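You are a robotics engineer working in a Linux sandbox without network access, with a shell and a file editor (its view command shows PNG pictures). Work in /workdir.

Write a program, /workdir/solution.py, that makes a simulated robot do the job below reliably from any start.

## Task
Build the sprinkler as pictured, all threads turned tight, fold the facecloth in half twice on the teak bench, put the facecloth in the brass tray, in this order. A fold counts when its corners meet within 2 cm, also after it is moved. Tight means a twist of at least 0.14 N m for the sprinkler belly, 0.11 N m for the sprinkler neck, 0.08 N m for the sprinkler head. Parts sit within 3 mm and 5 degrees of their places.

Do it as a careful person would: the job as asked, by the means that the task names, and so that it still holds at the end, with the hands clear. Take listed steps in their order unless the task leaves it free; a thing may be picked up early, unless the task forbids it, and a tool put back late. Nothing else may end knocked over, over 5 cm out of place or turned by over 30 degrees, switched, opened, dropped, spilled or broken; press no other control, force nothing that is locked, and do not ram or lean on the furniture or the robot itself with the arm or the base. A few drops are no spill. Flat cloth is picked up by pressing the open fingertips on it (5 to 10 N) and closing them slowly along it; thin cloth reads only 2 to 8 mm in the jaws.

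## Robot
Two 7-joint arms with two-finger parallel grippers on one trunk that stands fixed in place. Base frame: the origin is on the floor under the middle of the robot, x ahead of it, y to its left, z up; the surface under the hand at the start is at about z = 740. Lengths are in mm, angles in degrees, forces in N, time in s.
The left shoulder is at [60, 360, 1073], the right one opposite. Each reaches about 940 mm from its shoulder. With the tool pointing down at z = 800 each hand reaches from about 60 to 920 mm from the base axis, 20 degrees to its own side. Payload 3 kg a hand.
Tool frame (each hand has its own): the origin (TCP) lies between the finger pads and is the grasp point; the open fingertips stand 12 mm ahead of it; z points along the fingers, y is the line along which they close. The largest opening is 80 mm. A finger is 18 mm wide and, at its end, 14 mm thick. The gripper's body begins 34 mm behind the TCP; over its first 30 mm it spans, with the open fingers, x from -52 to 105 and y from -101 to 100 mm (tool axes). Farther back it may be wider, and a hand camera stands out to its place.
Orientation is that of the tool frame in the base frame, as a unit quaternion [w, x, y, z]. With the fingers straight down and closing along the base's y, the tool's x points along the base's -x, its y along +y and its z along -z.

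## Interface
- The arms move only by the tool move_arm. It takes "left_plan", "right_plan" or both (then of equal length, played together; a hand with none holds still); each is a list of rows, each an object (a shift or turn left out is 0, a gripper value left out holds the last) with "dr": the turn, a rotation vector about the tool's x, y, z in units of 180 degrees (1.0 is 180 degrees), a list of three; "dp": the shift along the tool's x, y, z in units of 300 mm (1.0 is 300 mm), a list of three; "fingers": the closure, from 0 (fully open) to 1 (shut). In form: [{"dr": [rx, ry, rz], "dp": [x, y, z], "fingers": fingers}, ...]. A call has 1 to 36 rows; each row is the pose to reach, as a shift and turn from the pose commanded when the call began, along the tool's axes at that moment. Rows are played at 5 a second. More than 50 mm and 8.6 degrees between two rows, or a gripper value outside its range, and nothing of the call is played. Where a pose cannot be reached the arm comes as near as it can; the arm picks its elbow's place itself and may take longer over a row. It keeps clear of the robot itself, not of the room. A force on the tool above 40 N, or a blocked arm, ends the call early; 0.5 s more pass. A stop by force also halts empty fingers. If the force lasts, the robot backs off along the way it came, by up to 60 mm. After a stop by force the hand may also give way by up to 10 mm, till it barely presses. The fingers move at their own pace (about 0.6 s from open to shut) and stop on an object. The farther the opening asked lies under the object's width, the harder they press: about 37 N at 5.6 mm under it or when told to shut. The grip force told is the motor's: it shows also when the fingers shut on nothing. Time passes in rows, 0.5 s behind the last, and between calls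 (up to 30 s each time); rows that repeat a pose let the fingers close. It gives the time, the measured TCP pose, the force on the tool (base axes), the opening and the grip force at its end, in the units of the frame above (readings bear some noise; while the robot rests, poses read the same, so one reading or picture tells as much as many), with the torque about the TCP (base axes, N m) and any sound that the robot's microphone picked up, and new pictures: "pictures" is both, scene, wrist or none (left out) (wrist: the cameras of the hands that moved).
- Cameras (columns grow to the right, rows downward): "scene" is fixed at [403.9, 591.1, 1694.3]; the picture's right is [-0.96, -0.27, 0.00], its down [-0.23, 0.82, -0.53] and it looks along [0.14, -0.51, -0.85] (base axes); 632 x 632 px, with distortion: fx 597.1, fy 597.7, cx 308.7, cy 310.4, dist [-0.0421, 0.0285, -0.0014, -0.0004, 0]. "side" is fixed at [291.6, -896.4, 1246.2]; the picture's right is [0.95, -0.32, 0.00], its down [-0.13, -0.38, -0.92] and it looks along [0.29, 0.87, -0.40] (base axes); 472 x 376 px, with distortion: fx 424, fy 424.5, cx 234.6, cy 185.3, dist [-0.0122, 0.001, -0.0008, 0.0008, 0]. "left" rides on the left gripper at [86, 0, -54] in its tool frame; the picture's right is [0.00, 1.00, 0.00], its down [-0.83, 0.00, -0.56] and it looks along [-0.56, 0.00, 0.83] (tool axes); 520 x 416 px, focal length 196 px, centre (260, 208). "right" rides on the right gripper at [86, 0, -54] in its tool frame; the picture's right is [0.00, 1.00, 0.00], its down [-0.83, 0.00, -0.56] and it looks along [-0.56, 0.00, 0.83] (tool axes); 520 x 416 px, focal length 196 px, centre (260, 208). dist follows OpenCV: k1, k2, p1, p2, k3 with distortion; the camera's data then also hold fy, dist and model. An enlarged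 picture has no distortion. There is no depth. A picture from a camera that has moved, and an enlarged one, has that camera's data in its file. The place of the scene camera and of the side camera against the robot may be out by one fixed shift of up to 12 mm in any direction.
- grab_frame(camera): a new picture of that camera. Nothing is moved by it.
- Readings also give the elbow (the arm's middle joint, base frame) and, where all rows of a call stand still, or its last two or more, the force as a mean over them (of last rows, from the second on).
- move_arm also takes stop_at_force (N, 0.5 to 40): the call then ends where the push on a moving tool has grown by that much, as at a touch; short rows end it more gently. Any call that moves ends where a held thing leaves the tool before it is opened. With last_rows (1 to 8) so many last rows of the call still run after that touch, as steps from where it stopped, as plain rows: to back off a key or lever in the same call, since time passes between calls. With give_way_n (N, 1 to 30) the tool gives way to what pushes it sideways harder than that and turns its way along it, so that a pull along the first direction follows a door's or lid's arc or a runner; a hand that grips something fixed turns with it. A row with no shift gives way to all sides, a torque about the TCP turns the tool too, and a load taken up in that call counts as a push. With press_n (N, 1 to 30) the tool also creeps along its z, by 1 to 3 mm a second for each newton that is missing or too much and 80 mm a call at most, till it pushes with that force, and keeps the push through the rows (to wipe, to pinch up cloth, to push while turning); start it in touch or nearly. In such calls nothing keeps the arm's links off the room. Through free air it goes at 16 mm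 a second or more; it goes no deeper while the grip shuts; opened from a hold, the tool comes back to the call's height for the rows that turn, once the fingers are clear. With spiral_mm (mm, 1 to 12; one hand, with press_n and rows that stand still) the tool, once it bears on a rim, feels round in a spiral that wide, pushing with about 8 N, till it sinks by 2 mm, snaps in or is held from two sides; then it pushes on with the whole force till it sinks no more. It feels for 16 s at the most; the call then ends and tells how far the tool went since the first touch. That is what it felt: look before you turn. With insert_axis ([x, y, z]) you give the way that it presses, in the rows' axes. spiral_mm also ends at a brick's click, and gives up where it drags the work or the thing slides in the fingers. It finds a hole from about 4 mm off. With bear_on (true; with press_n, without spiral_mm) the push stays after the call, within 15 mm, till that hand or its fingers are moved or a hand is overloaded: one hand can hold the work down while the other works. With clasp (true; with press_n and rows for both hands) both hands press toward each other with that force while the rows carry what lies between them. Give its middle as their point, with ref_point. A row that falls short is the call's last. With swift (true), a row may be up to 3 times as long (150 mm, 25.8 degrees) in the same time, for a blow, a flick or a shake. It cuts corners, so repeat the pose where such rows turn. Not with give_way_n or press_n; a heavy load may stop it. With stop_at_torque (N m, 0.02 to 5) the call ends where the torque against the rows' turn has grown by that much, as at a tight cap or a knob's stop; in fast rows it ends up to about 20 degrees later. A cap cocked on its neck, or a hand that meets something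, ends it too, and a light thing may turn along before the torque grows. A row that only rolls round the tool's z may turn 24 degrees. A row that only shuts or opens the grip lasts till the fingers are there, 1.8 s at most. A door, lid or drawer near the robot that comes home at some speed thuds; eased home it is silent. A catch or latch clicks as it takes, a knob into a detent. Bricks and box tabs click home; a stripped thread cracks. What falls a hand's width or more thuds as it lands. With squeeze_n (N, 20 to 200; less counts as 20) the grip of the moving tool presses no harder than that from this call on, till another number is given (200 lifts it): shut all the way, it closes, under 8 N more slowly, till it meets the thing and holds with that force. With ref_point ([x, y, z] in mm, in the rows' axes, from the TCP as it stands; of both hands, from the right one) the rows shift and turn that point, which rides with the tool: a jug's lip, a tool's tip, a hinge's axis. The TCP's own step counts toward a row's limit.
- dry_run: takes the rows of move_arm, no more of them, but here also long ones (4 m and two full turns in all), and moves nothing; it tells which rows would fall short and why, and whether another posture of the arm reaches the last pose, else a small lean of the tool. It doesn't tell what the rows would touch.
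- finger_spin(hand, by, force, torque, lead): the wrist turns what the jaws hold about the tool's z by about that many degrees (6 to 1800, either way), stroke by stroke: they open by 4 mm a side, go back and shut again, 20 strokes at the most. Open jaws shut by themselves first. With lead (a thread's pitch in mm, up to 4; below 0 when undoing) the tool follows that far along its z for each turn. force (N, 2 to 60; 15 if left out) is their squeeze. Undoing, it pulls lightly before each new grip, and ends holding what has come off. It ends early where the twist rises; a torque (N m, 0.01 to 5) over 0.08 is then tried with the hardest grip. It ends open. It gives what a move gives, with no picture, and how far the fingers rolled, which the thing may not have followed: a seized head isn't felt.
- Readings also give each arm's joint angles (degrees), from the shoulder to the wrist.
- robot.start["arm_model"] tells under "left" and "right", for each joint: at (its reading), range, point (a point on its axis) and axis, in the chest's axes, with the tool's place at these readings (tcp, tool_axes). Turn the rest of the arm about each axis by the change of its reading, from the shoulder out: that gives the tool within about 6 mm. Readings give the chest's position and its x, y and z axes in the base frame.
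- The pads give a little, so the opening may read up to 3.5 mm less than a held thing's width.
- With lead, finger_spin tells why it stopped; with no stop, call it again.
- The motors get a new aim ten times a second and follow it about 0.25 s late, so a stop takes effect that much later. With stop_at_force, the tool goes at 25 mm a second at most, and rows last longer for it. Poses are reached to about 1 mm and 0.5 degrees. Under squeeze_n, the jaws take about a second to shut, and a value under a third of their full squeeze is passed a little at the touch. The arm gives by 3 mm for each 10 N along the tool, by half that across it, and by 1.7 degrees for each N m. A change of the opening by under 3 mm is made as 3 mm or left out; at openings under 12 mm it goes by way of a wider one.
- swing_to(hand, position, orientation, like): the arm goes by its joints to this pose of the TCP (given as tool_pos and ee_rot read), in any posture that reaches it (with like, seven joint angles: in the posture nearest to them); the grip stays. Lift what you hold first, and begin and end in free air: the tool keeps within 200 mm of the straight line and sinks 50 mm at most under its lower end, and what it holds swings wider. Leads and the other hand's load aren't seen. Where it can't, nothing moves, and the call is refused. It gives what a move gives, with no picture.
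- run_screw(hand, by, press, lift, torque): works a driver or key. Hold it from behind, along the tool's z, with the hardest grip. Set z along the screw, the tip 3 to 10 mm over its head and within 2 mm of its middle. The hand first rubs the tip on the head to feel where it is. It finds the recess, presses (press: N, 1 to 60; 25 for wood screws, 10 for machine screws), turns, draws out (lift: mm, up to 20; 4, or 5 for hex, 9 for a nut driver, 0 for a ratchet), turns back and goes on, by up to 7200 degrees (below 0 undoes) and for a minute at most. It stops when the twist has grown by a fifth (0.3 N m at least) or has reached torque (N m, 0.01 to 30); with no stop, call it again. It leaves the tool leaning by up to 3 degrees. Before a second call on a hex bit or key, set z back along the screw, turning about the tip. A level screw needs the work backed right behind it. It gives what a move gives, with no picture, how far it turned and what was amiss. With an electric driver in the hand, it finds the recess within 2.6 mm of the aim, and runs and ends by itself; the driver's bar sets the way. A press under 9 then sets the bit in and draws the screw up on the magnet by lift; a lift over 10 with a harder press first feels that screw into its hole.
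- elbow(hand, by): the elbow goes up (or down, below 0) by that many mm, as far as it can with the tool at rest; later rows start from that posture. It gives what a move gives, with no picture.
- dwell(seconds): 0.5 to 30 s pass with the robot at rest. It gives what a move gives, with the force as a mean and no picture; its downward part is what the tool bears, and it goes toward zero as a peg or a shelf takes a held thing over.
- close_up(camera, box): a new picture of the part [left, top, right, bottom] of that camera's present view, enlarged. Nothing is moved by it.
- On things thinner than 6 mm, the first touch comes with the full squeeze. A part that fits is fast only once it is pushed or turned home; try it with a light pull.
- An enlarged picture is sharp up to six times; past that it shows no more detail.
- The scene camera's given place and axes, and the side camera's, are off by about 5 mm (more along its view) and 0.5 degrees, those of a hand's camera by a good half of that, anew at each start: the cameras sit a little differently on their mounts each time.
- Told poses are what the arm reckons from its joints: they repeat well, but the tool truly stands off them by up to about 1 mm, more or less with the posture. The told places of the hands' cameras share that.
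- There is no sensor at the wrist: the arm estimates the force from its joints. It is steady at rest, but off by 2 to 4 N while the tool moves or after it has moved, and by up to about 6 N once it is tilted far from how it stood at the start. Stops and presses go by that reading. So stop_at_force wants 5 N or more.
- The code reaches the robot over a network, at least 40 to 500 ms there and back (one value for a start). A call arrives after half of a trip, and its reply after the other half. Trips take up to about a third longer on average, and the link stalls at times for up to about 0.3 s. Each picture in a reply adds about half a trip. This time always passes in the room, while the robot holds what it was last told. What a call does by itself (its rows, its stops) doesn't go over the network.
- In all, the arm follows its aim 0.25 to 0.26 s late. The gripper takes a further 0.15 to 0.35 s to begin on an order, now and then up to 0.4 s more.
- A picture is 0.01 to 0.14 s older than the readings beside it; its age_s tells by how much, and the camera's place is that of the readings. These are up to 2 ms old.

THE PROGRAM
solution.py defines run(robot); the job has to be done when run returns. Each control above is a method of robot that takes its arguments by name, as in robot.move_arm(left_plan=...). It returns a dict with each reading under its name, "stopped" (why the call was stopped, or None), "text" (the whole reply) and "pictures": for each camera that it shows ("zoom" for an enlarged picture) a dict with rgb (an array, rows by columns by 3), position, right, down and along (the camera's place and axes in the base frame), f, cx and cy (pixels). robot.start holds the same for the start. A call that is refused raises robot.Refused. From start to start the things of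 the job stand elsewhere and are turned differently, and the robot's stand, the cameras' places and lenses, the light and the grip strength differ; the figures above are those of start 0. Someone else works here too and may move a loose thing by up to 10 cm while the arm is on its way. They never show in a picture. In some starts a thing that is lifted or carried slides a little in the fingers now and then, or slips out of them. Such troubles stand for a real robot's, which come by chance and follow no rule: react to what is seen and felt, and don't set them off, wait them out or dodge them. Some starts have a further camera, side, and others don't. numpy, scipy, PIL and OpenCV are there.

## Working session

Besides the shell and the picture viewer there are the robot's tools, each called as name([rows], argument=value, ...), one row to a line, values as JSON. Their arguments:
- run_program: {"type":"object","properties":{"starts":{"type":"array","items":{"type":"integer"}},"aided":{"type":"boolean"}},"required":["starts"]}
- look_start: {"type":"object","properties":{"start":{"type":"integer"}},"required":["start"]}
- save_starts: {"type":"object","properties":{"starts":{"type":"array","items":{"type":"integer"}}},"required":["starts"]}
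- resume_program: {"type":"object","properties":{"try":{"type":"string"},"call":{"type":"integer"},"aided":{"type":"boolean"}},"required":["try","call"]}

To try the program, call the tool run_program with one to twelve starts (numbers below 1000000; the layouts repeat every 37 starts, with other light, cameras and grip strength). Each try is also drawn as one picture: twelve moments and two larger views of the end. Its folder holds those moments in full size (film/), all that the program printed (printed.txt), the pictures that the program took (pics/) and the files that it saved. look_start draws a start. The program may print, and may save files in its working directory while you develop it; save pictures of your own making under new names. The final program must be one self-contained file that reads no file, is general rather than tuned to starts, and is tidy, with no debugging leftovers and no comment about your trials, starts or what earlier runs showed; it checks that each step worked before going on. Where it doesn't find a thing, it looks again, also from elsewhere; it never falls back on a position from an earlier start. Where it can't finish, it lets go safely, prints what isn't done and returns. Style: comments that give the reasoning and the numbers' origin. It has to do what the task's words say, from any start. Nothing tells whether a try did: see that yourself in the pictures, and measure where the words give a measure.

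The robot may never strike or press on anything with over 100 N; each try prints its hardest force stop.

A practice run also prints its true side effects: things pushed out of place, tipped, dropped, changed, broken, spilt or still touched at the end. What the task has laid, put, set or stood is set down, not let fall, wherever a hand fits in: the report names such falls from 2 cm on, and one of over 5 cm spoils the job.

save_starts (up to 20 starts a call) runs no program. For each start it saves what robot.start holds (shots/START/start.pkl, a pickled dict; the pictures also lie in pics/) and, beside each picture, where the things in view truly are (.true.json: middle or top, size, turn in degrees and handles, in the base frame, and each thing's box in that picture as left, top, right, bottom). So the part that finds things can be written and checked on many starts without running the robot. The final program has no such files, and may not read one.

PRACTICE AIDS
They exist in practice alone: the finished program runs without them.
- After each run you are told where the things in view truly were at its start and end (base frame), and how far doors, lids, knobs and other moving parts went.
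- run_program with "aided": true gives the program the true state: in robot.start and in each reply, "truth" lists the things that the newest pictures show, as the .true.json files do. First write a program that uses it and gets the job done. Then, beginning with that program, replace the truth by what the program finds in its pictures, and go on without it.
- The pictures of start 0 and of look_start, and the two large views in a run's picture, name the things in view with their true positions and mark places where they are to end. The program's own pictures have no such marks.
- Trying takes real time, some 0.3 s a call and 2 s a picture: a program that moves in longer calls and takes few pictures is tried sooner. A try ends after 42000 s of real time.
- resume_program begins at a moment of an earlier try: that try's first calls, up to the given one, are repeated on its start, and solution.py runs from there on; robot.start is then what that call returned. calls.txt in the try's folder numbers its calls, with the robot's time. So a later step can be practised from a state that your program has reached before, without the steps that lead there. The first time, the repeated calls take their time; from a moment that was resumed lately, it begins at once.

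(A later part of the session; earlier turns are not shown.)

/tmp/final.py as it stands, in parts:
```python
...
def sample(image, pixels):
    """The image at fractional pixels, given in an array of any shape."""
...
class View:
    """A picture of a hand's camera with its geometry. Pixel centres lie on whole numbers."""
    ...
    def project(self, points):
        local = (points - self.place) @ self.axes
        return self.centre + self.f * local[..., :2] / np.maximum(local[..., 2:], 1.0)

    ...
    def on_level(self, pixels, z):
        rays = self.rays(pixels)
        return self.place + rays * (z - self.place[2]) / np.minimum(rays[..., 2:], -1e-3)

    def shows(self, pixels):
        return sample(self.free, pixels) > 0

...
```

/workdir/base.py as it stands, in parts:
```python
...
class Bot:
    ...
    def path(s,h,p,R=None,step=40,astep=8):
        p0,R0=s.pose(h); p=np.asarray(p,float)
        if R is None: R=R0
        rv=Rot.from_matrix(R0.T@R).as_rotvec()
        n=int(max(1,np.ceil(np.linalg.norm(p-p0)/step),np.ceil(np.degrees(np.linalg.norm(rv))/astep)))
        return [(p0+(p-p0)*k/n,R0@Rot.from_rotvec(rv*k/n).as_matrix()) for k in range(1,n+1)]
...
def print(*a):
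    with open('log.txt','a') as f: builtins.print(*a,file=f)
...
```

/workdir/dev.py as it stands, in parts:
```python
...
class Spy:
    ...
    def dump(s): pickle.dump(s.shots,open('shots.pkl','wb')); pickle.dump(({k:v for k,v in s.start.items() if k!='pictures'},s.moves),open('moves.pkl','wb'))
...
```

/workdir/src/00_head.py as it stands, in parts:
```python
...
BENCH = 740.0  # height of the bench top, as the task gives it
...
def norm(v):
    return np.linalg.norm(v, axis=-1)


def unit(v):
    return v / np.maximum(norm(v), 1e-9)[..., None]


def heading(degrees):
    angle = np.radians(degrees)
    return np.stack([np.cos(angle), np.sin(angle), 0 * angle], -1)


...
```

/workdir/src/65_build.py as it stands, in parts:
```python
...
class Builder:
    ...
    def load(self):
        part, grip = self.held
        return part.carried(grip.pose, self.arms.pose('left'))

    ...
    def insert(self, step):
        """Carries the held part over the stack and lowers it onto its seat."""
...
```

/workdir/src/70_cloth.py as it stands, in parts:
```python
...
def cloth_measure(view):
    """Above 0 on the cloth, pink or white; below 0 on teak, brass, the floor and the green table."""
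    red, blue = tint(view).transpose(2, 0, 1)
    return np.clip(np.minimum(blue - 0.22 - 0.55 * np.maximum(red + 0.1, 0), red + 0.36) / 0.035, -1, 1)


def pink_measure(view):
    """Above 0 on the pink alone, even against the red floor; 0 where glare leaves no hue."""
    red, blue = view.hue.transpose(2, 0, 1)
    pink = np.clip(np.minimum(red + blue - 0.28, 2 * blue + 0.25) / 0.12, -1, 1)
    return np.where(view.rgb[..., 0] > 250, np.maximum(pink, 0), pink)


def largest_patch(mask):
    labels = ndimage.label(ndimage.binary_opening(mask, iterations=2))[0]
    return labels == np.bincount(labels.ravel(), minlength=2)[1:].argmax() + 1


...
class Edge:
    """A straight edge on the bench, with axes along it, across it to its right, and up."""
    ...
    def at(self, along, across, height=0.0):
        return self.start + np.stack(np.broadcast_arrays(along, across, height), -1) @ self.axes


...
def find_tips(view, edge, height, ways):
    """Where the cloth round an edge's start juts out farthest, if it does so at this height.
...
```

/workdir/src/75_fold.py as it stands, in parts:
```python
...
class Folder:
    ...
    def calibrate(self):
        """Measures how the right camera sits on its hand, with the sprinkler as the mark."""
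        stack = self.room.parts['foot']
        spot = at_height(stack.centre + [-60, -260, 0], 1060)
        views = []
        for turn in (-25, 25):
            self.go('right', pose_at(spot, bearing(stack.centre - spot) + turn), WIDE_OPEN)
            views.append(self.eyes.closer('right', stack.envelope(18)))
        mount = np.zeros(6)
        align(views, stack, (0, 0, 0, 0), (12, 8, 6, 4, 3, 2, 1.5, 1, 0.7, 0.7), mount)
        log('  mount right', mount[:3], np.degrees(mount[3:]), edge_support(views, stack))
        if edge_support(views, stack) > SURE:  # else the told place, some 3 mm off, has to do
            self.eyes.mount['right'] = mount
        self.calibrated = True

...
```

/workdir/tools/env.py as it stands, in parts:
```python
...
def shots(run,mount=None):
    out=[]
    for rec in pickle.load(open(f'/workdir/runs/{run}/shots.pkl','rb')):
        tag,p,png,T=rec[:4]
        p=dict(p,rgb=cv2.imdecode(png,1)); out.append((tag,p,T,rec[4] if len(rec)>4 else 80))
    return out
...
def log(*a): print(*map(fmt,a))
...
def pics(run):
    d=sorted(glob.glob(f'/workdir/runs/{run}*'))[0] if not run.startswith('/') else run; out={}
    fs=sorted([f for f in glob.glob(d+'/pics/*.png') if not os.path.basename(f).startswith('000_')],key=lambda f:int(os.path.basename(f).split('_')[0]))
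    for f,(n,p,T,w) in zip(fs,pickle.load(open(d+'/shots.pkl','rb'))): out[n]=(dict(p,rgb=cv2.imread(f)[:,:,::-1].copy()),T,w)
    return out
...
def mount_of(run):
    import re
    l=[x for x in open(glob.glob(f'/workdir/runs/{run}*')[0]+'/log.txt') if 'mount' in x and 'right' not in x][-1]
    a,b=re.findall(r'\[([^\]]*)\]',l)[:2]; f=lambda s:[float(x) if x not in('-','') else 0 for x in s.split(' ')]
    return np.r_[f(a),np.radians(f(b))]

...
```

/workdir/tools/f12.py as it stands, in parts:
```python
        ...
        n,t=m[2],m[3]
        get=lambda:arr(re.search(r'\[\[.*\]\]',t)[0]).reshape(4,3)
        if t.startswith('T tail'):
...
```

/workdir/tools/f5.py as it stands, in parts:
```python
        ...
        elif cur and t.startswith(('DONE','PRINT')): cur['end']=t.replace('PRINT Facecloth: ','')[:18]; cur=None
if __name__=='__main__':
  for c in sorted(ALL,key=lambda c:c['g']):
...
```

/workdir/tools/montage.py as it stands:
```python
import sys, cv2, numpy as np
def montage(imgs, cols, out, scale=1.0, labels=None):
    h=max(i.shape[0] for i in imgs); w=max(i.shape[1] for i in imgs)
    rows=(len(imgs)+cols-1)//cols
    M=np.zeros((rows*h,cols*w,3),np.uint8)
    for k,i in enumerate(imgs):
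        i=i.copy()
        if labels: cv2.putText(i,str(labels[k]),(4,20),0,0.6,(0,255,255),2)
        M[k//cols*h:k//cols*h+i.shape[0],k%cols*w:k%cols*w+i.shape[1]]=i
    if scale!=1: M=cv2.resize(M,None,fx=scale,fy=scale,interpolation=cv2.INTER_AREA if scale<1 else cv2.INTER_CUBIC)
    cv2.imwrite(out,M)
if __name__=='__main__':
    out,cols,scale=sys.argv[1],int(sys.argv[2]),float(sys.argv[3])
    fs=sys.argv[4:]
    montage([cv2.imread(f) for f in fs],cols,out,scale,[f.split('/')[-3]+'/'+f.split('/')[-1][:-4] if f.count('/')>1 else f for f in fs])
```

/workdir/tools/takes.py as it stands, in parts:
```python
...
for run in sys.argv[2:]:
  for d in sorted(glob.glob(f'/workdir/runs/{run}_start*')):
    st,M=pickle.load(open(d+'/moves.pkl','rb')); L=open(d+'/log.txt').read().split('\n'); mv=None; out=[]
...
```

```bash
cd /workdir && python3 tools/f5.py 065 064 | cut -c1-170; python3 tools/f15.py 065 064 060
```

```text
A 0#135   (  0,  4)(-16, -2) |( -1, -3)(-11, -1)( -5, -1) 11 |(  0,  0)( -9,  5)( -2,  2) 10 |(  0,  1)(-10,  5)( -3,  3) 11 8.3 13.5 DONE
A 11#86   ( -4,  2)(-13, -9) |( -5, -6)(-13,-10)( -6,  0) 16 |(-11,  5)(-10,  0)( -2,  9) 12 |(-11,  5)(-10,  0)( -3,  8) 12 8.2 14.4 DONE
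A 17#86   ( -4, -3)(-16, -7) its layers did not
A 19#87   ( -4,  0)(-14, -8) swing_to was refus
A 21#82   ( -5,  4)(-16, -8) |( -6, -4)(-12, -8)( -6, -4) 14 |(-10, 10)( -6,  0)( -2,  2) 14 |(-11,  6)( -6,  0)( -3,  2) 13 8.5 13.8 DONE
A 23#84   ( -2, -3)(-16, -9) |( -3, -5)(-11, -5)( -3,  5) 13 |(-12,  7)(-14, 10)(-10, 17) 20 |(-12,  4)(-13,  7)(-11, 15) 19 7.5 15.4 DONE
A 30#89   ( -1, -5)(-13, -8) |( -1,-11)(-16,-10)( -3, -5) 19 |( -6,  1)( -4, -1)(  4,  3) 10 |( -7,  1)( -9,  0)(  1,  3) 10 7.8 13.9 DONE
A 32#534  ( -2, 10)(-15, -6) its layers did not
A 35#76   (  0,  4)(-15, -2) |( -2, -2)(-12,  0)( -3, -2) 12 |( -7,  9)(-10,  8)( -4,  5) 13 |( -8,  8)(-12,  7)( -6,  3) 14 8.2 13.7 DONE
A 35#305  ( -3, -5)(-21, -4) |( -5, -6)( -6, -7)( -6,  7) 14 |(-11,  1)( -4,  4)(  1, 12) 16 |(-12,  1)( -4,  3)( -1, 12) 16 7.7 13.9 DONE
A 35#505  ( -4, -6)(-17,  1) |( -7, -6)( -6, -6)( -4, -6)  9 |( -9,  3)( -2,  1)(  2, -2) 12 |(-10,  2)( -2,  1)(  3,  0) 13 8.2 13.4 DONE
A 8#81    ( -1,  0)(-16,-11) |( -3, -8)(-17, -6)( -2, -2) 18 |( -9,  5)(-13,  4)(  7,  3) 20 |( -9,  5)(-13,  4)(  8,  2) 21 7.1 13.6 DONE
A 8#423   ( -5, -8)(-24, -3) its upper layer la
A 1#648   ( -3, 17)(-17, -6) |( -6,  4)(-12, -3)( -3, -1) 12 |( -9, 13)( -8,  3)( -3,  3) 16 |(-10, 14)( -9,  3)( -3,  4) 17 8.8 14 DONE
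A 13#582  ( -4, -2)(-14,  0) |( -6, -4)(-14, -9)( -4, -6) 17 |( -1, -1)( -7, -5)( -4,  1)  9 |( -2,  0)( -8, -5)( -4,  2)  9 8 14.3 DONE
A 21#609  ( -4, 10)(-18, -2) |( -6,  5)( -6, -2)( 11, -7) 21 |( -7, 14)( -3,  8)( 12, -2) 25 |( -9, 15)( -4, 10)( 13, -2) 28 7.5 13.4 DONE
A 32#654  ( -2,  4)(-15, -3) 5.4 the scoop missed a
A 32#836  ( -1, -1)(-18, -4) |( -3, -3)(  0, -6)( 15, -3) 18 |(  1, -5)(  3, -8)( 24,-21) 32 |( -1, -4)(  3, -8)( 24,-18) 30 8.4 12.2 DONE
A 33#744  (  0,  7)(-15, -3) |( -3,  0)(-15,  0)( -5,  0) 15 |( -6,  5)(-13,  9)( -6,  6) 16 |( -6,  7)(-14, 10)( -7,  7) 17 8.7 15.2 DONE
A 6#529   ( -2,  4)(-15, -5) |( -4,  0)(-16, -4)( -5,  3) 16 |( 15,  1)(  3, -3)(  2,  6) 15 |( 14,  2)(  1, -2)(  0,  6) 15 6.7 13.3 DONE
A 8#608   ( -6, -1)(-15, -7) |( -7, -5)( -7,-12)( -1, -3) 14 |(-12, -3)( -3,-20)(  0,-11) 20 |(-13, -2)( -4,-21)( -1,-11) 21 6.5 14.6 DONE
B 0#363   (  1,-12)(-13, -2) |(  0,-12)(-13, -7)( -1, -6) 15 |(  4, -4)( -7,  3)(  2,  7) 13 |(  4, -4)( -9,  3)(  0,  5) 15 7.8 13.8 DONE
B 11#389  (  1, -5)(-15,-10) |( -1, -4)(-14, -6)( -6,  2) 15 |( -6,  7)(-10,  6)( -6, 15) 16 |( -7,  6)(-11,  4)( -7, 13) 15 8.4 14.1 DONE
B 17#310  (  1, -5)(-17,  2) |(  0, -5)( -6, -3)(  3, -3)  9 |(  2, 11)( 10,  7)(  8,  8) 12 |( -9, 11)(  4,  7)(  1,  7) 14 8.3 14.7 DONE
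B 17#510  ( -1, -7)(-12, -3) |( -1, -7)(-10, -5)(  0, -1) 11 |( -7,  7)(  2,  4)(  3,  9) 10 |( -9,  6)( -1,  2)(  0,  7) 11 7.8 15.5 DONE
B 19#255  (  2, -4)(-13,  7) |(  0, -5)(-13, -5)( -4, -4) 14 |(  0, -1)( -8,  3)( -2,  2)  9 |( -1,  0)(-11,  4)( -4,  2) 12 8.1 14.4 DONE
B 19#500  (  0, -7)(-12,  3) |( -2, -9)(-13, -2)( -3,  0) 13 |( -7, -1)(-15,  6)( -6,  7) 16 |( -7, -2)(-16,  5)( -7,  7) 17 8.5 14.8 DONE
B 2#101   (  0, -6)(-14,  3) |( -1, -6)(-12, -1)( -1, -3) 12 |(  3, -6)( -3, -3)( -1,  0)  7 |( -4, -4)( -8, -2)( -3,  1)  8 8.8 14.6 DONE
B 2#303   ( -0, -4)(-23, 17) |(  0, -4)(-13, 13)( -9, -4) 21 |(  1,  4)( -7, 23)( -5,  4) 24 |( -1,  3)(-12, 24)( -7,  3) 27 8.2 14.6 DONE
B 21#371  (  0, -6)(-12,-11) |( -2, -6)(-19, -4)( -6,  2) 19 |(-11,  4)( -5,  4)(  3, 12) 16 |(-13,  3)(-12,  5)( -2, 12) 14 6.6 14.3 DONE
B 23#310  (  0, -5)(-12,  6) |( -1, -3)( -9,  4)( -3,  0) 11 |( -4,  7)( -2, 11)(  2,  7) 11 |( -4,  6)( -3, 10)(  2,  7) 10 8.4 15.4 DONE
B 23#508  (  0, -2)(-14,  5) |(  1, -2)( -9,  1)(  0, -2) 10 |( -8, 10)( -2,  9)(  3,  5) 13 |( -9,  9)( -3,  9)(  2,  5) 13 9 15.1 DONE
B 30#410  (  2, -4)(-15, -3) |(  1, -6)(-14, -7)( -5, -3) 16 |(  6,  5)(  0, -1)(  4,  8) 10 |( -3,  4)( -6, -2)(  0,  6) 10 8.3 13.8 DONE
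B 30#570  ( -0,-12)(-14,  0) |( -2,-12)(-10,-13)( -3,-10) 16 |(  2,-19)( -4,-20)( -3,-19) 20 |( -3,-18)( -6,-19)( -3,-19) 20 8.8 12.8 DONE
B 32#102  ( -2, -8)(-15, -2) |( -3, -8)(-12, -4)( -4, -4) 13 |( 21, -6)( 22, -7)( 13,  5) 23 |( 21, -7)( 17, -6)( 10,  4) 22 7.6 13.8 DONE
B 32#310  ( -3, -9)(-17, -8) |( -4, -9)(-10, -9)( -1,  0) 13 |(-10,  0)(-12,  1)( -1,  4) 12 |(-11,  0)(-13,  1)( -2,  4) 13 7.8 14.9 DONE
B 5#107   ( -1,-10)(-15, -4) |( -3, -8)(-11, -5)( -2, -1) 12 |( -2, -1)(-10,  3)( -3,  7) 10 |( -2, -1)(-11,  3)( -3,  7) 11 8.1 14 DONE
B 5#368   ( -2, -8)(-13,  0) |( -3, -9)(-11, -8)( -2, -3) 14 |( -9,  1)( -9,  1)( -2,  6)  9 |(-10,  1)(-11,  1)( -3,  6) 11 9 14 DONE
B 14#594  ( -1, -6)(-14,  3) |( -3, -6)(-10, -2)(  1,  1) 11 |(  1,  4)( -5,  6)(  0,  9)  9 |( -9,  5)(-13,  7)( -2,  9) 15 8.5 13.7 DONE
B 15#619  ( -1, -8)(-16, -6) |( -2, -7)( -6, -9)(  0, -2) 11 |( -8, 11)( -3,  8)(  0, 12) 14 |(-11, 10)( -8,  9)( -2, 12) 15 8.8 15.5 DONE
B 16#771  (  2, -7)(-13,  4) |( -1, -6)(-10, -4)( -1, -4) 11 |( -8,  4)(-11,  4)( -2,  2) 12 |( -9,  5)(-13,  4)( -3,  2) 14 8.6 14.3 DONE
B 33#521  (  1, -5)(-16,  6) |(  0, -5)( -1,  5)(  8,  3) 11 8.2 a part of it had t
[ -2.6  -4.5 -12.   -4.5  -2.2  -2.6  -4.9   3.4  -7.    2.2   0.5   2.7] [2.2 3.5 3.8 4.4 4.1 3.5 7.2 6.  6.  6.9 5.8 7.3] [6.6 4.8 5.9 5.1 5.  5.6]
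0.15975 0.06475 0.19275
   n | <6.5: acc 0.45 bad 0.068 0.111 | <9.1: acc 0.60 bad 0.065 0.103 | <12.3: acc 0.75 bad 0.070 0.106
  iO | <13.8: acc 0.45 bad 0.041 0.065 | <15.6: acc 0.60 bad 0.055 0.081 | <17.9: acc 0.75 bad 0.073 0.103
  iv | <15.2: acc 0.45 bad 0.019 0.037 | <17.1: acc 0.60 bad 0.025 0.050 | <19.4: acc 0.75 bad 0.040 0.070
 ivO | <15.5: acc 0.45 bad 0.016 0.036 | <17.5: acc 0.60 bad 0.025 0.048 | <19.8: acc 0.75 bad 0.040 0.069
  tO | <12.4: acc 0.45 bad 0.024 0.043 | <13.9: acc 0.60 bad 0.037 0.056 | <15.7: acc 0.75 bad 0.053 0.079
  tv | <14.0: acc 0.45 bad 0.016 0.033 | <15.6: acc 0.60 bad 0.021 0.040 | <17.8: acc 0.75 bad 0.029 0.054
 tvO | <14.2: acc 0.45 bad 0.014 0.030 | <15.9: acc 0.60 bad 0.019 0.039 | <17.9: acc 0.75 bad 0.027 0.054
 tvl | <15.7: acc 0.45 bad 0.012 0.016 | <17.1: acc 0.60 bad 0.016 0.024 | <19.1: acc 0.75 bad 0.022 0.037
 tvf | <15.3: acc 0.45 bad 0.008 0.025 | <16.4: acc 0.60 bad 0.017 0.040 | <18.1: acc 0.75 bad 0.025 0.052
tvlf | <16.1: acc 0.45 bad 0.010 0.011 | <17.4: acc 0.60 bad 0.012 0.016 | <19.3: acc 0.75 bad 0.019 0.029
ivlf | <16.8: acc 0.45 bad 0.009 0.011 | <18.4: acc 0.60 bad 0.015 0.022 | <20.4: acc 0.75 bad 0.031 0.048
 ivl | <16.6: acc 0.45 bad 0.013 0.019 | <18.2: acc 0.60 bad 0.017 0.027 | <20.2: acc 0.75 bad 0.033 0.051
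```

```bash
cd /workdir && cat > tools/k6.py <<'EOF'
import sys; sys.path.insert(0,'tools')
from env import *
import re
def arr(s): return np.array([float(x) if x not in('-','') else 0 for x in re.sub(r'[\[\]]','',s).split(' ')])
def cases(run):
    out=[]
    for d in sorted(glob.glob(f'/workdir/runs/{run}_start*')):
        L=open(d+'/log.txt').read().split('\n'); sh=pickle.load(open(d+'/shots.pkl','rb'))
        fs=sorted([f for f in glob.glob(d+'/pics/*.png') if not os.path.basename(f).startswith('000_')],key=lambda f:int(os.path.basename(f).split('_')[0]))
        P={s[0]:(s,f) for s,f in zip(sh,fs)}
        l=[x for x in L if 'mount right' in x]
        if not l: continue
        a,b=re.findall(r'\[([^\]]*)\]',l[0])[:2]; m=np.r_[arr(a),np.radians(arr(b))]
        for i,l in enumerate(L):
            g=re.match(r'\s*\d+ #(\d+)\s+corners .* pad (\[.*\]) (\S+) (\S+)',l)
            if not g: continue
            n=int(g[1]); s=arr(g[2]); yaw=float(g[3]); pad=Edge(s,s+198*heading(yaw)); floor=float(g[4] or 0)
            T=arr(re.search(r'\[\[.*\]\]',L[i+1])[0]).reshape(4,3); T=T[np.argsort(T[:,2])]
            ks=[k for k in P if k<=n][-5:]
            V={k:(dict(P[k][0][1],rgb=cv2.imread(P[k][1])[:,:,::-1].copy()),m) for k in ks}
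            out.append((d.split('start')[1]+'#%d'%n,pad,floor,T,[View(*V[k],80) for k in ks]))
    return out
if __name__=='__main__':
  def tip(view,pad,h,way):
    points = pad.at(*np.mgrid[-30:55:0.5, -50:35:0.5], h); px=view.project(points)
    c=points[largest_patch(sample(np.float32(pink_measure(view)),px)*view.shows(px)>0.2)]
    return c[(c@heading(pad.yaw+180-way)).argmax()]
  def cross(P,D):
    D=unit(np.array(D)); A=np.eye(3)-D[:,:,None]*D[:,None,:]
    x=np.linalg.solve(A.sum(0),np.einsum('kij,kj->i',A,P)); return x,norm(np.einsum('kij,kj->ki',A,x-P)).max()
  E=[]
  for tag,pad,floor,T,V in cases('065'):
    V=V[-3:]; P=np.array([v.place for v in V]); D=[tip(v,pad,floor+25,w)-v.place for v,w in zip(V,(30,60,45))]
    loc=lambda x:(x-pad.start)@pad.axes.T
    if not E: print(loc(P))
    r=[cross(P[k],[D[j] for j in k]) for k in ([0,1],[0,1,2])]
    E.append(np.r_[floor,loc(r[0][0])-T[3]]); log(tag,floor,T[3],[(loc(x)-T[3]).round() for x,e in r],[e for x,e in r],(loc(P[2]+D[2])-T[3])[:2].round())
  E=np.array(E)
  for f in (0,4): print(np.median(E[E[:,0]==f],0),E[E[:,0]==f].std(0))
EOF
python3 tools/k6.py
```

```text
[[235.77107672 123.6156853  134.47045   ]
 [104.87248864 238.35871056 133.242088  ]
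 [ 26.31543069  74.2499224  322.398704  ]]
0#163 0 [2 4 23] [[18 -1 1] [17 -1 0]] [0.1 0.72] [16 -1]
0#199 4 [2 4 23] [[17 1 7] [16 -0 7]] [0.09 0.63] [16 -0]
0#391 0 [7 3 29] [[18 2 -4] [16 -0 -5]] [0.07 0.95] [16 -0]
0#427 4 [5 6 25] [[19 0 5] [10 -6 1]] [0.12 6.1] [5 -4]
11#114 0 [5 7 25] [[17 1 -1] [11 -6 -4]] [0.13 3.2] [9 -7]
11#150 4 [4 6 28] [[18 2 3] [12 -4 0]] [0.11 3.6] [10 -6]
11#418 0 [4 5 24] [[23 21 11] [2 1 1]] [2.4 14.4] [-8 -4]Traceback (most recent call last):
  File "/workdir/tools/k6.py", line 33, in <module>
    V=V[-3:]; P=np.array([v.place for v in V]); D=[tip(v,pad,floor+25,w)-v.place for v,w in zip(V,(30,60,45))]
                                                   ~~~^^^^^^^^^^^^^^^^^^
  File "/workdir/tools/k6.py", line 27, in tip
    return c[(c@heading(pad.yaw+180-way)).argmax()]
             ~~~~~~~~~~~~~~~~~~~~~~~~~~~~~~~~~~~^^
ValueError: attempt to get argmax of an empty sequence
```

```bash
cd /workdir && python3 tools/p.py 6 312 250 065_start11:418~-2~0,454~-2~0 065_start2:331~-2~0,367~-2~0 065_start30:598~-2~0,634~-2~0 065_start8:109~-2~0,147~-2~0 065_start32:130~-2~0,166~-2~0; grep -n -A12 "^def tint" src/*.py;  grep -n -A5 "^def likeness" src/*.py
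```

```text
src/40_bench.py:28:def tint(view):
src/40_bench.py-29-    """The picture's hues, counted from the teak's."""
src/40_bench.py-30-    return view.hue - commonest(view.hue[::4, ::4].reshape(-1, 2), TEAK_HUE)
src/40_bench.py-31-
src/40_bench.py-32-
src/40_bench.py-33-class Oblong:
src/40_bench.py-34-    """A level rectangle."""
src/40_bench.py-35-
src/40_bench.py-36-    def __init__(self, centre, yaw, size):
src/40_bench.py-37-        self.centre, self.yaw, self.half = np.array(centre, float), yaw, np.array(size) / 2
src/40_bench.py-38-        self.axes = np.array([heading(yaw), heading(yaw + 90)])
src/40_bench.py-39-
src/40_bench.py-40-    def local(self, points):
src/40_bench.py:16:def likeness(hue, wanted, spread=0.11):
src/40_bench.py-17-    return np.exp(-0.5 * (norm(hue - wanted) / spread) ** 2)
src/40_bench.py-18-
src/40_bench.py-19-
src/40_bench.py-20-def commonest(hues, guess):
src/40_bench.py-21-    """The peak of these hues that lies nearest to a guess."""
```

View /workdir/v/a.png

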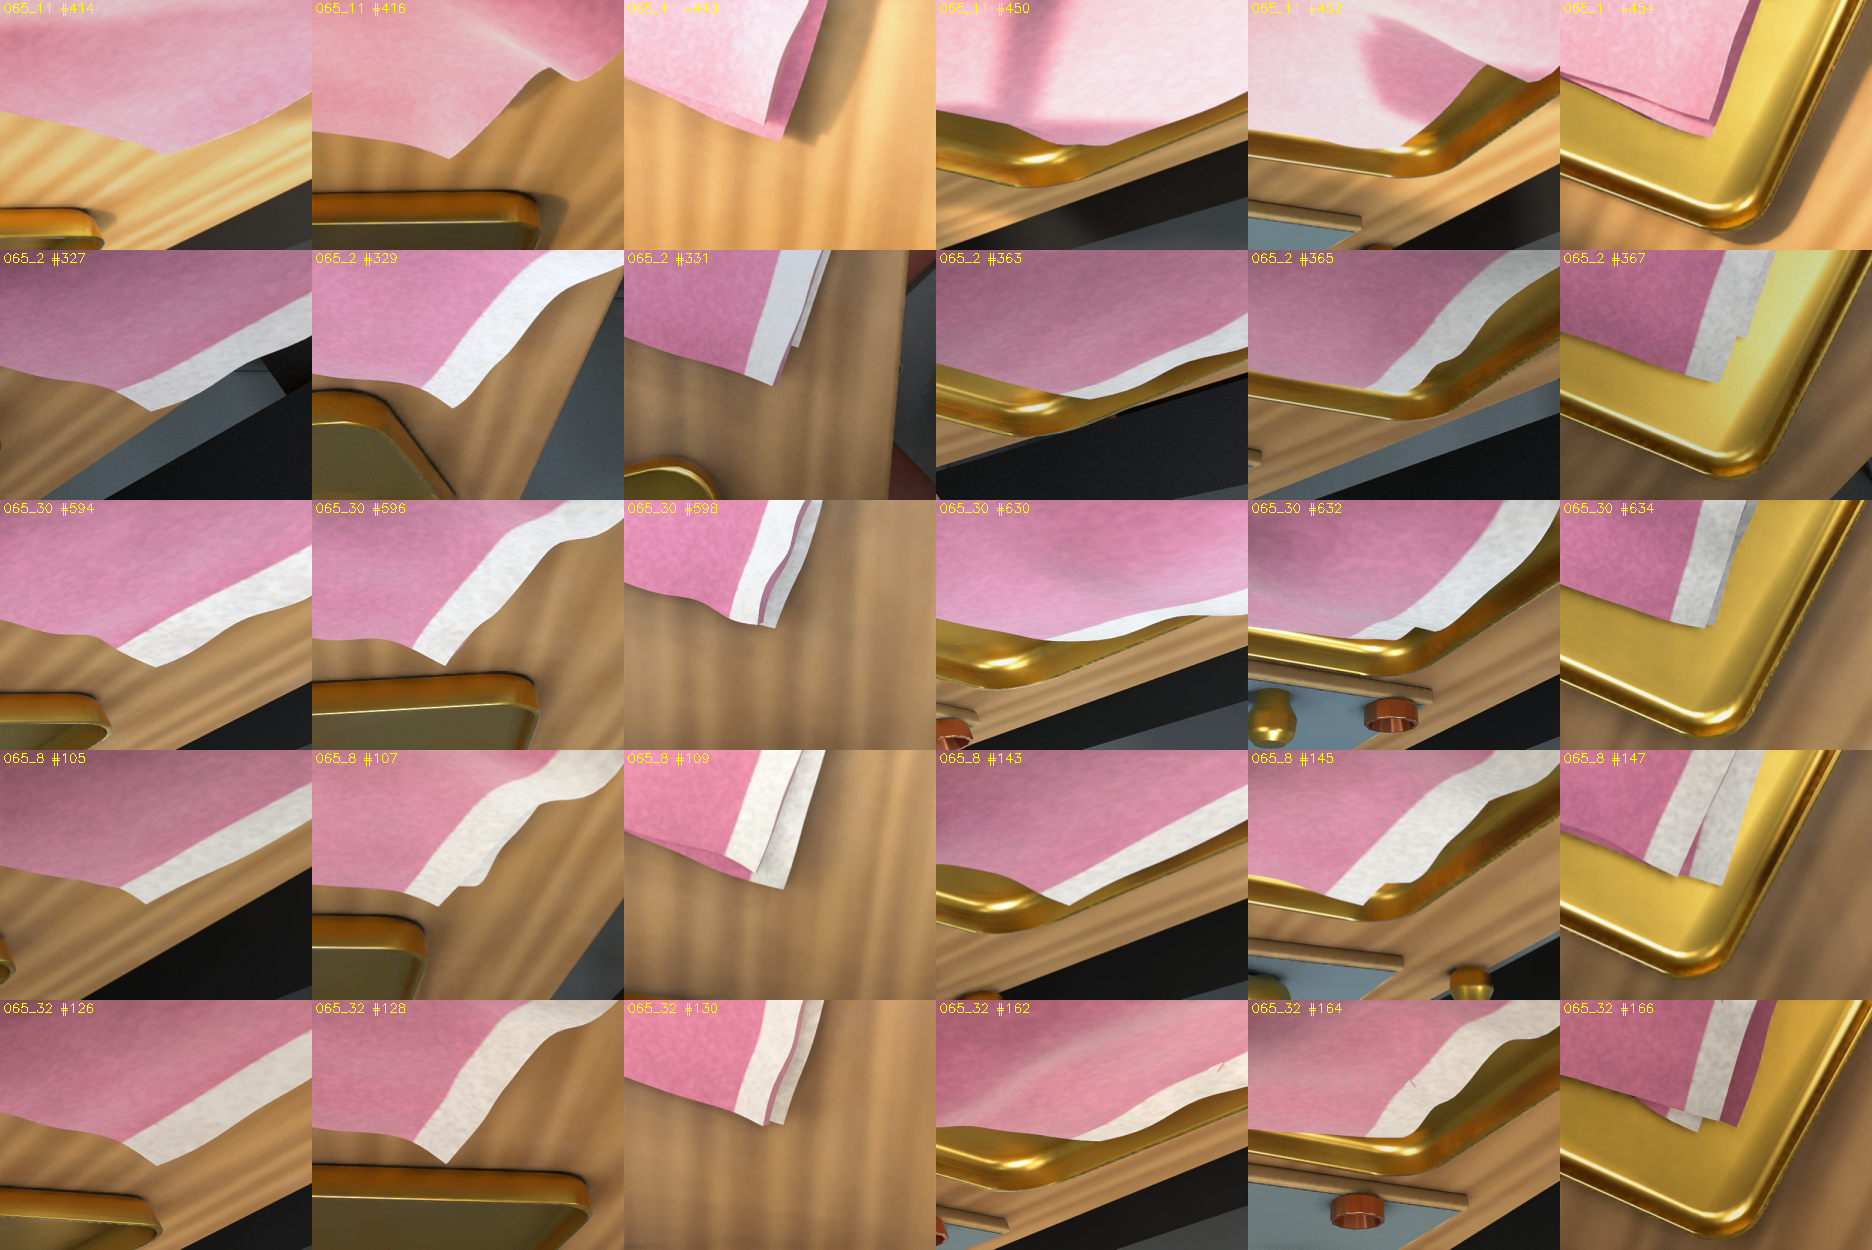

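```bash
cd /workdir && cat > tools/k7.py <<'EOF'
import sys; sys.path.insert(0,'tools')
from k6 import *
import os
if not os.path.exists('/tmp/c065.pkl'):
    C=cases('065'); pickle.dump([(a,(b.start,b.yaw),c,d,[v.__dict__ for v in e]) for a,b,c,d,e in C],open('/tmp/c065.pkl','wb'))
def mkv(d): v=View.__new__(View); v.__dict__=d; return v
C=[(a,Edge(b[0],b[0]+198*heading(b[1])),c,d,[mkv(v) for v in e]) for a,b,c,d,e in pickle.load(open('/tmp/c065.pkl','rb'))]
def pk(view):
    red, blue = view.hue.transpose(2, 0, 1)
    return np.minimum(red + blue - 0.11, 2 * blue + 0.25)
def tip(view,pad,h,way):
    points = pad.at(*np.mgrid[-30:55:0.5, -50:35:0.5], h); px=view.project(points)
    c=points[largest_patch(sample(np.float32(pk(view)),px)*view.shows(px)>0)]
    return c[(c@heading(pad.yaw+180-way)).argmax()]
def cross(P,D):
    D=unit(np.array(D)); A=np.eye(3)-D[:,:,None]*D[:,None,:]
    x=np.linalg.solve(A.sum(0),np.einsum('kij,kj->i',A,P)); return x,norm(np.einsum('kij,kj->ki',A,x-P)).max()
if __name__=='__main__':
  E=[]
  for tag,pad,floor,T,V in C:
    V=V[-3:]; P=np.array([v.place for v in V]); D=[tip(v,pad,floor+25,w)-v.place for v,w in zip(V,(30,50,45))]
    loc=lambda x:(x-pad.start)@pad.axes.T
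    x,e=cross(P[:2],D[:2])
    E.append(np.r_[floor,loc(x)-T[3]]); log(tag,floor,T[3],(loc(x)-T[3]).round(),e)
  E=np.array(E)
  for f in (0,4): print(np.median(E[E[:,0]==f],0),E[E[:,0]==f].std(0))
EOF
python3 tools/k7.py | paste - - | column -t -s$'\t'
```

```text
bash: column: command not found
```

```bash
cd /workdir && python3 tools/k7.py | paste - -
```

```text
0#163 0 [2 4 23] [17 -1 1] 0.1	0#199 4 [2 4 23] [16 0 7] 0.09
0#391 0 [7 3 29] [17 2 -4] 0.01	0#427 4 [5 6 25] [18 1 5] 0.11
11#114 0 [5 7 25] [17 1 -0] 0.14	11#150 4 [4 6 28] [17 1 3] 0.24
11#418 0 [4 5 24] [2 2 3] 0.1	11#454 4 [2 7 24] [45 24 14] 7.8
17#338 0 [9 6 32] [14 2 -5] 0.01	17#374 4 [2 6 25] [17 2 4] 0.14
17#538 0 [8 6 30] [14 2 -3] 0.1	17#574 4 [4 6 25] [15 2 4] 0.07
19#283 0 [6 4 30] [15 1 -5] 0.45	19#319 4 [2 3 25] [16 1 3] 0.23
19#528 0 [7 5 30] [15 -1 -5] 0.22	19#564 4 [5 4 27] [16 0 3] 0.24
2#129 0 [6 2 27] [16 -0 -4] 0.14	2#165 4 [-0 4 26] [19 -1 2] 0.32
2#331 0 [2 1 26] [17 -0 -5] 0.19	2#367 4 [-1 2 22] [20 7 6] 0.03
21#110 0 [3 3 25] [17 2 -1] 0.14	21#146 4 [6 3 24] [18 0 5] 0.29
21#399 0 [6 4 25] [3 2 2] 0.18	21#435 4 [5 7 26] [2 1 2] 0.12
23#112 0 [5 7 22] [15 3 1] 0.11	23#148 4 [3 7 25] [18 -0 4] 0.21
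23#338 0 [5 3 28] [15 1 -4] 0.2	23#374 4 [4 3 28] [16 2 1] 0.14
23#536 0 [7 3 32] [13 3 -7] 0.15	23#572 4 [3 3 31] [16 2 -2] 0.15
30#117 0 [9 4 22] [16 -1 2] 0.1	30#153 4 [4 5 26] [17 0 4] 0.12
30#438 0 [4 3 21] [2 1 3] 0.11	30#474 4 [1 7 25] [2 1 3] 0.16
30#598 0 [5 7 30] [15 -3 -5] 0.22	30#634 4 [1 5 21] [32 37 20] 1.7
32#130 0 [4 4 31] [17 1 -6] 0.15	32#166 4 [-3 6 22] [19 0 5] 0.25
32#338 0 [6 6 32] [14 -2 -8] 0.06	32#374 4 [6 4 26] [18 -1 2] 0.34
35#104 0 [5 4 25] [18 2 0] 0.08	35#140 4 [1 4 23] [18 1 7] 0.13
35#333 0 [4 12 30] [3 2 4] 0.32	35#369 4 [3 7 26] [3 1 4] 0.1
35#533 0 [4 4 25] [1 1 4] 0.14	35#569 4 [5 4 27] [2 1 4] 0.17
5#135 0 [9 8 29] [15 1 -1] 0.28	5#171 4 [7 7 26] [16 1 7] 0.26
5#396 0 [9 8 31] [14 1 -3] 0.3	5#432 4 [6 6 26] [16 1 5] 0.3
8#109 0 [11 4 25] [18 7 1] 0.25	8#147 4 [16 2 28] [18 6 4] 0.36
[ 0.         15.13147385  1.04648837 -2.05780384] [0.         5.40829762 1.80549469 3.48042622]	[ 4.         16.80522915  0.99777774  4.12454641] [0.         8.5535667  8.25435141 4.12819861]
```

```bash
cd /workdir && cat > tools/k8.py <<'EOF'
import sys; sys.path.insert(0,'tools')
from k7 import *
R=[]
for tag,pad,floor,T,V in C:
    V=V[-3:]; P=np.array([v.place for v in V]); D=[tip(v,pad,floor+25,w)-v.place for v,w in zip(V,(30,50))]
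    loc=lambda x:(x-pad.start)@pad.axes.T
    x,e=cross(P[:2],D[:2])
    px=V[1].project(x+np.stack(np.broadcast_arrays(*np.mgrid[-10:-4,4:12],0),-1)@pad.axes)
    hem=(sample(np.float32(np.minimum(cloth_measure(V[1]),-pk(V[1]))),px)>0).mean()
    top=loc(x)-[16 if hem>0.5 else 2,1,0]
    points = pad.at(*np.mgrid[-50:45:0.5, -50:45:0.5], floor+12); px=V[2].project(points)
    m=ndimage.binary_fill_holes(largest_patch(sample(np.float32(cloth_measure(V[2])),px)*V[2].shows(px)>0))
    f=ndimage.gaussian_filter(m*1.0,3,mode='nearest'); f[~m]=1
    k=(f<0.42)&(f==ndimage.minimum_filter(f,9))
    J=loc(points[k])[:,:2]; J0=loc(find_tips(V[2],pad,floor+12,(18,45,72)))[:,:2]
    tops=[top[:2]] if e<1 else []
    est=spatial.distance.pdist([*J,*J0,*tops]).max(); true=spatial.distance.pdist(T[:,:2]).max()
    R.append((floor,est,true)); log(tag,floor,'hem',hem,(top-T[3])[:2].round(),np.c_[J.round(),f[k]],'est',est,'true',true,'<<<' if abs(est-true)>3 else '')
R=np.array(R)
EOF
python3 tools/k8.py
```

```text
0#163 0 hem 1 [1 -2] [[-4 3 0.41]] est 6.6 true 11 <<<
0#199 4 hem 0.94 [0 -1] [[-5 6 0.41]] est 9.9 true 11.2 
0#391 0 hem 1 [1 1] [[-5 2 0.35]] est 13.6 true 14.8 
0#427 4 hem 1 [2 -0] [[-4 2 0.39]] est 12.7 true 14.8 
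11#114 0 hem 1 [1 -0] [[-2 -4 0.41]] est 13.8 true 16.4 
11#150 4 hem 1 [1 0] [[-4 -2 0.4]] est 12.4 true 12.1 
11#418 0 hem 0 [0 1] [[-6 -2 0.41]] est 12.5 true 15.2 
11#454 4 hem 1 [29 23] [[-3 -3 0.41]] est 1.4 true 14.8 <<<
17#338 0 hem 1 [-2 1] [[-1 6 0.41]] est 11.4 true 9 
17#374 4 hem 1 [1 1] [[-8 11 0.41] [1 2 0.41]] est 13.8 true 14.2 
17#538 0 hem 0.98 [-2 1] [[-3 0 0.41]] est 11.6 true 11.2 
17#574 4 hem 1 [-1 1] [[-6 7 0.41] [4 1 0.41]] est 11.5 true 10.8 
19#283 0 hem 1 [-1 0] [[-5 3 0.41]] est 10.4 true 13.9 <<<
19#319 4 hem 1 [0 -0] [[-6 4 0.41]] est 9.2 true 11.4 
19#528 0 hem 1 [-1 -2] [[-6 3 0.36] [8 -4 0.39]] est 15 true 13.2 
19#564 4 hem 1 [-0 -1] [[-6 2 0.39] [5 -5 0.42]] est 13 true 16.8 <<<
2#129 0 hem 1 [0 -1] [[-5 4 0.41] [6 -3 0.42]] est 13.6 true 12.1 
2#165 4 hem 1 [3 -2] [[-4 1 0.41]] est 6.7 true 8.5 
2#331 0 hem 1 [1 -1] [[-2 18 0.41]] est 22.1 true 21.4 
2#367 4 hem 1 [4 6] [[-5 23 0.4] [-1 -0 0.41]] est 25.5 true 26.8 
21#110 0 hem 0.77 [1 1] [[-3 -2 0.37] [6 41 0.34] [7 38 0.42] [13 44 0.31]] est 50.1 true 14.4 <<<
21#146 4 hem 1 [2 -1] [[-1 9 0.42] [3 1 0.41] [11 -1 0.36] [18 5 0.27] [19 10 0.35] [21 5 0.42] [23 -2 0.41]] est 26.4 true 12.5 <<<
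21#399 0 hem 0 [1 1] [[-6 -2 0.41]] est 15.2 true 19.4 <<<
21#435 4 hem 0 [0 -0] [[-4 0 0.41]] est 12 true 14.2 
23#112 0 hem 1 [-1 2] [[-4 -3 0.42]] est 14.7 true 12.8 
23#148 4 hem 1 [2 -1] [] est 10.2 true 18.6 <<<
23#338 0 hem 1 [-1 0] [[-1 6 0.39] [4 -3 0.42]] est 10.1 true 10.6 
23#374 4 hem 1 [0 1] [[4 -3 0.41]] est 9.6 true 10.8 
23#536 0 hem 1 [-3 2] [[-3 5 0.41]] est 10.3 true 10.4 
23#572 4 hem 1 [-0 1] [[3 -1 0.39]] est 13.8 true 12.7 
30#117 0 hem 1 [0 -2] [[-4 -2 0.41]] est 13.8 true 18.9 <<<
30#153 4 hem 1 [1 -1] [] est 11 true 10.4 
30#438 0 hem 0 [0 0] [[-6 -1 0.41]] est 10.8 true 15.7 <<<
30#474 4 hem 0 [-0 0] [[-5 44 0.41] [-5 -1 0.41]] est 46 true 10 <<<
30#598 0 hem 1 [-1 -4] [[-3 3 0.42]] est 7 true 16.4 <<<
30#634 4 hem 0.77 [16 36] [[-2 5 0.39]] est 5.7 true 19.9 <<<
32#130 0 hem 1 [1 -0] [[-4 4 0.39]] est 9.9 true 12.6 
32#166 4 hem 1 [3 -1] [[-10 3 0.38] [44 -0 0.41]] est 55.2 true 22.8 <<<
32#338 0 hem 1 [-2 -3] [[-6 42 0.41] [-1 -5 0.41]] est 47.2 true 13.5 <<<
32#374 4 hem 1 [2 -2] [[-5 1 0.41]] est 12.5 true 13 
35#104 0 hem 1 [2 1] [[-4 5 0.39] [6 -1 0.42]] est 11.2 true 12 
35#140 4 hem 1 [2 0] [[-5 8 0.41] [2 1 0.41]] est 8.5 true 13.9 <<<
35#333 0 hem 0 [1 1] [[5 -5 0.39]] est 17.6 true 14 <<<
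35#369 4 hem 0 [1 0] [[-7 -4 0.41]] est 15.7 true 15.6 
35#533 0 hem 0 [-1 -0] [] est 4.6 true 9.2 <<<
35#569 4 hem 0 [-0 -0] [[-7 6 0.41] [5 -1 0.42]] est 13.2 true 13.2 
5#135 0 hem 1 [-1 -0] [[-3 4 0.35] [8 1 0.39]] est 11.9 true 12.1 
5#171 4 hem 1 [-0 -0] [[-3 3 0.41] [9 -1 0.42]] est 12.3 true 11.4 
5#396 0 hem 1 [-2 -0] [[-2 2 0.41]] est 10.2 true 13.6 <<<
5#432 4 hem 1 [0 0] [[-4 3 0.41]] est 11.1 true 11 
8#109 0 hem 1 [2 6] [[-3 -1 0.41]] est 19.5 true 18 
8#147 4 hem 1 [2 5] [[-4 2 0.41]] est 22.2 true 21 
```

```bash
cd /workdir && cat > tools/k9.py <<'EOF'
import sys; sys.path.insert(0,'tools')
from k7 import *
ims=[]
for tag,pad,floor,T,V in C:
    v=V[-1]; points = pad.at(*np.mgrid[-25:40:1/3, -25:40:1/3], floor+12); px=v.project(points)
    im=sample(v.rgb,px)[:,:,::-1].copy()
    m=largest_patch(sample(np.float32(cloth_measure(v)),px)*v.shows(px)>0)
    cv2.drawContours(im,cv2.findContours(np.uint8(m),cv2.RETR_LIST,cv2.CHAIN_APPROX_NONE)[0],-1,(255,128,0),1)
    for k,t in enumerate(T):
        q=(v.on_level(v.project(pad.at(*t)),BENCH+floor+12)-pad.start)@pad.axes.T
        cv2.circle(im,(int((q[1]+25)*3),int((q[0]+25)*3)),2,[(0,0,0),(255,0,0),(0,160,0),(0,0,255)][k],-1)
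    cv2.putText(im,tag,(3,12),0,0.42,(0,0,0),1); ims.append(im)
while len(ims)%9: ims.append(im*0)
cv2.imwrite('v/a.png',np.vstack([np.hstack(ims[i:i+9]) for i in range(0,len(ims),9)]))
EOF
python3 tools/k9.py
```

```text
(no output)
```

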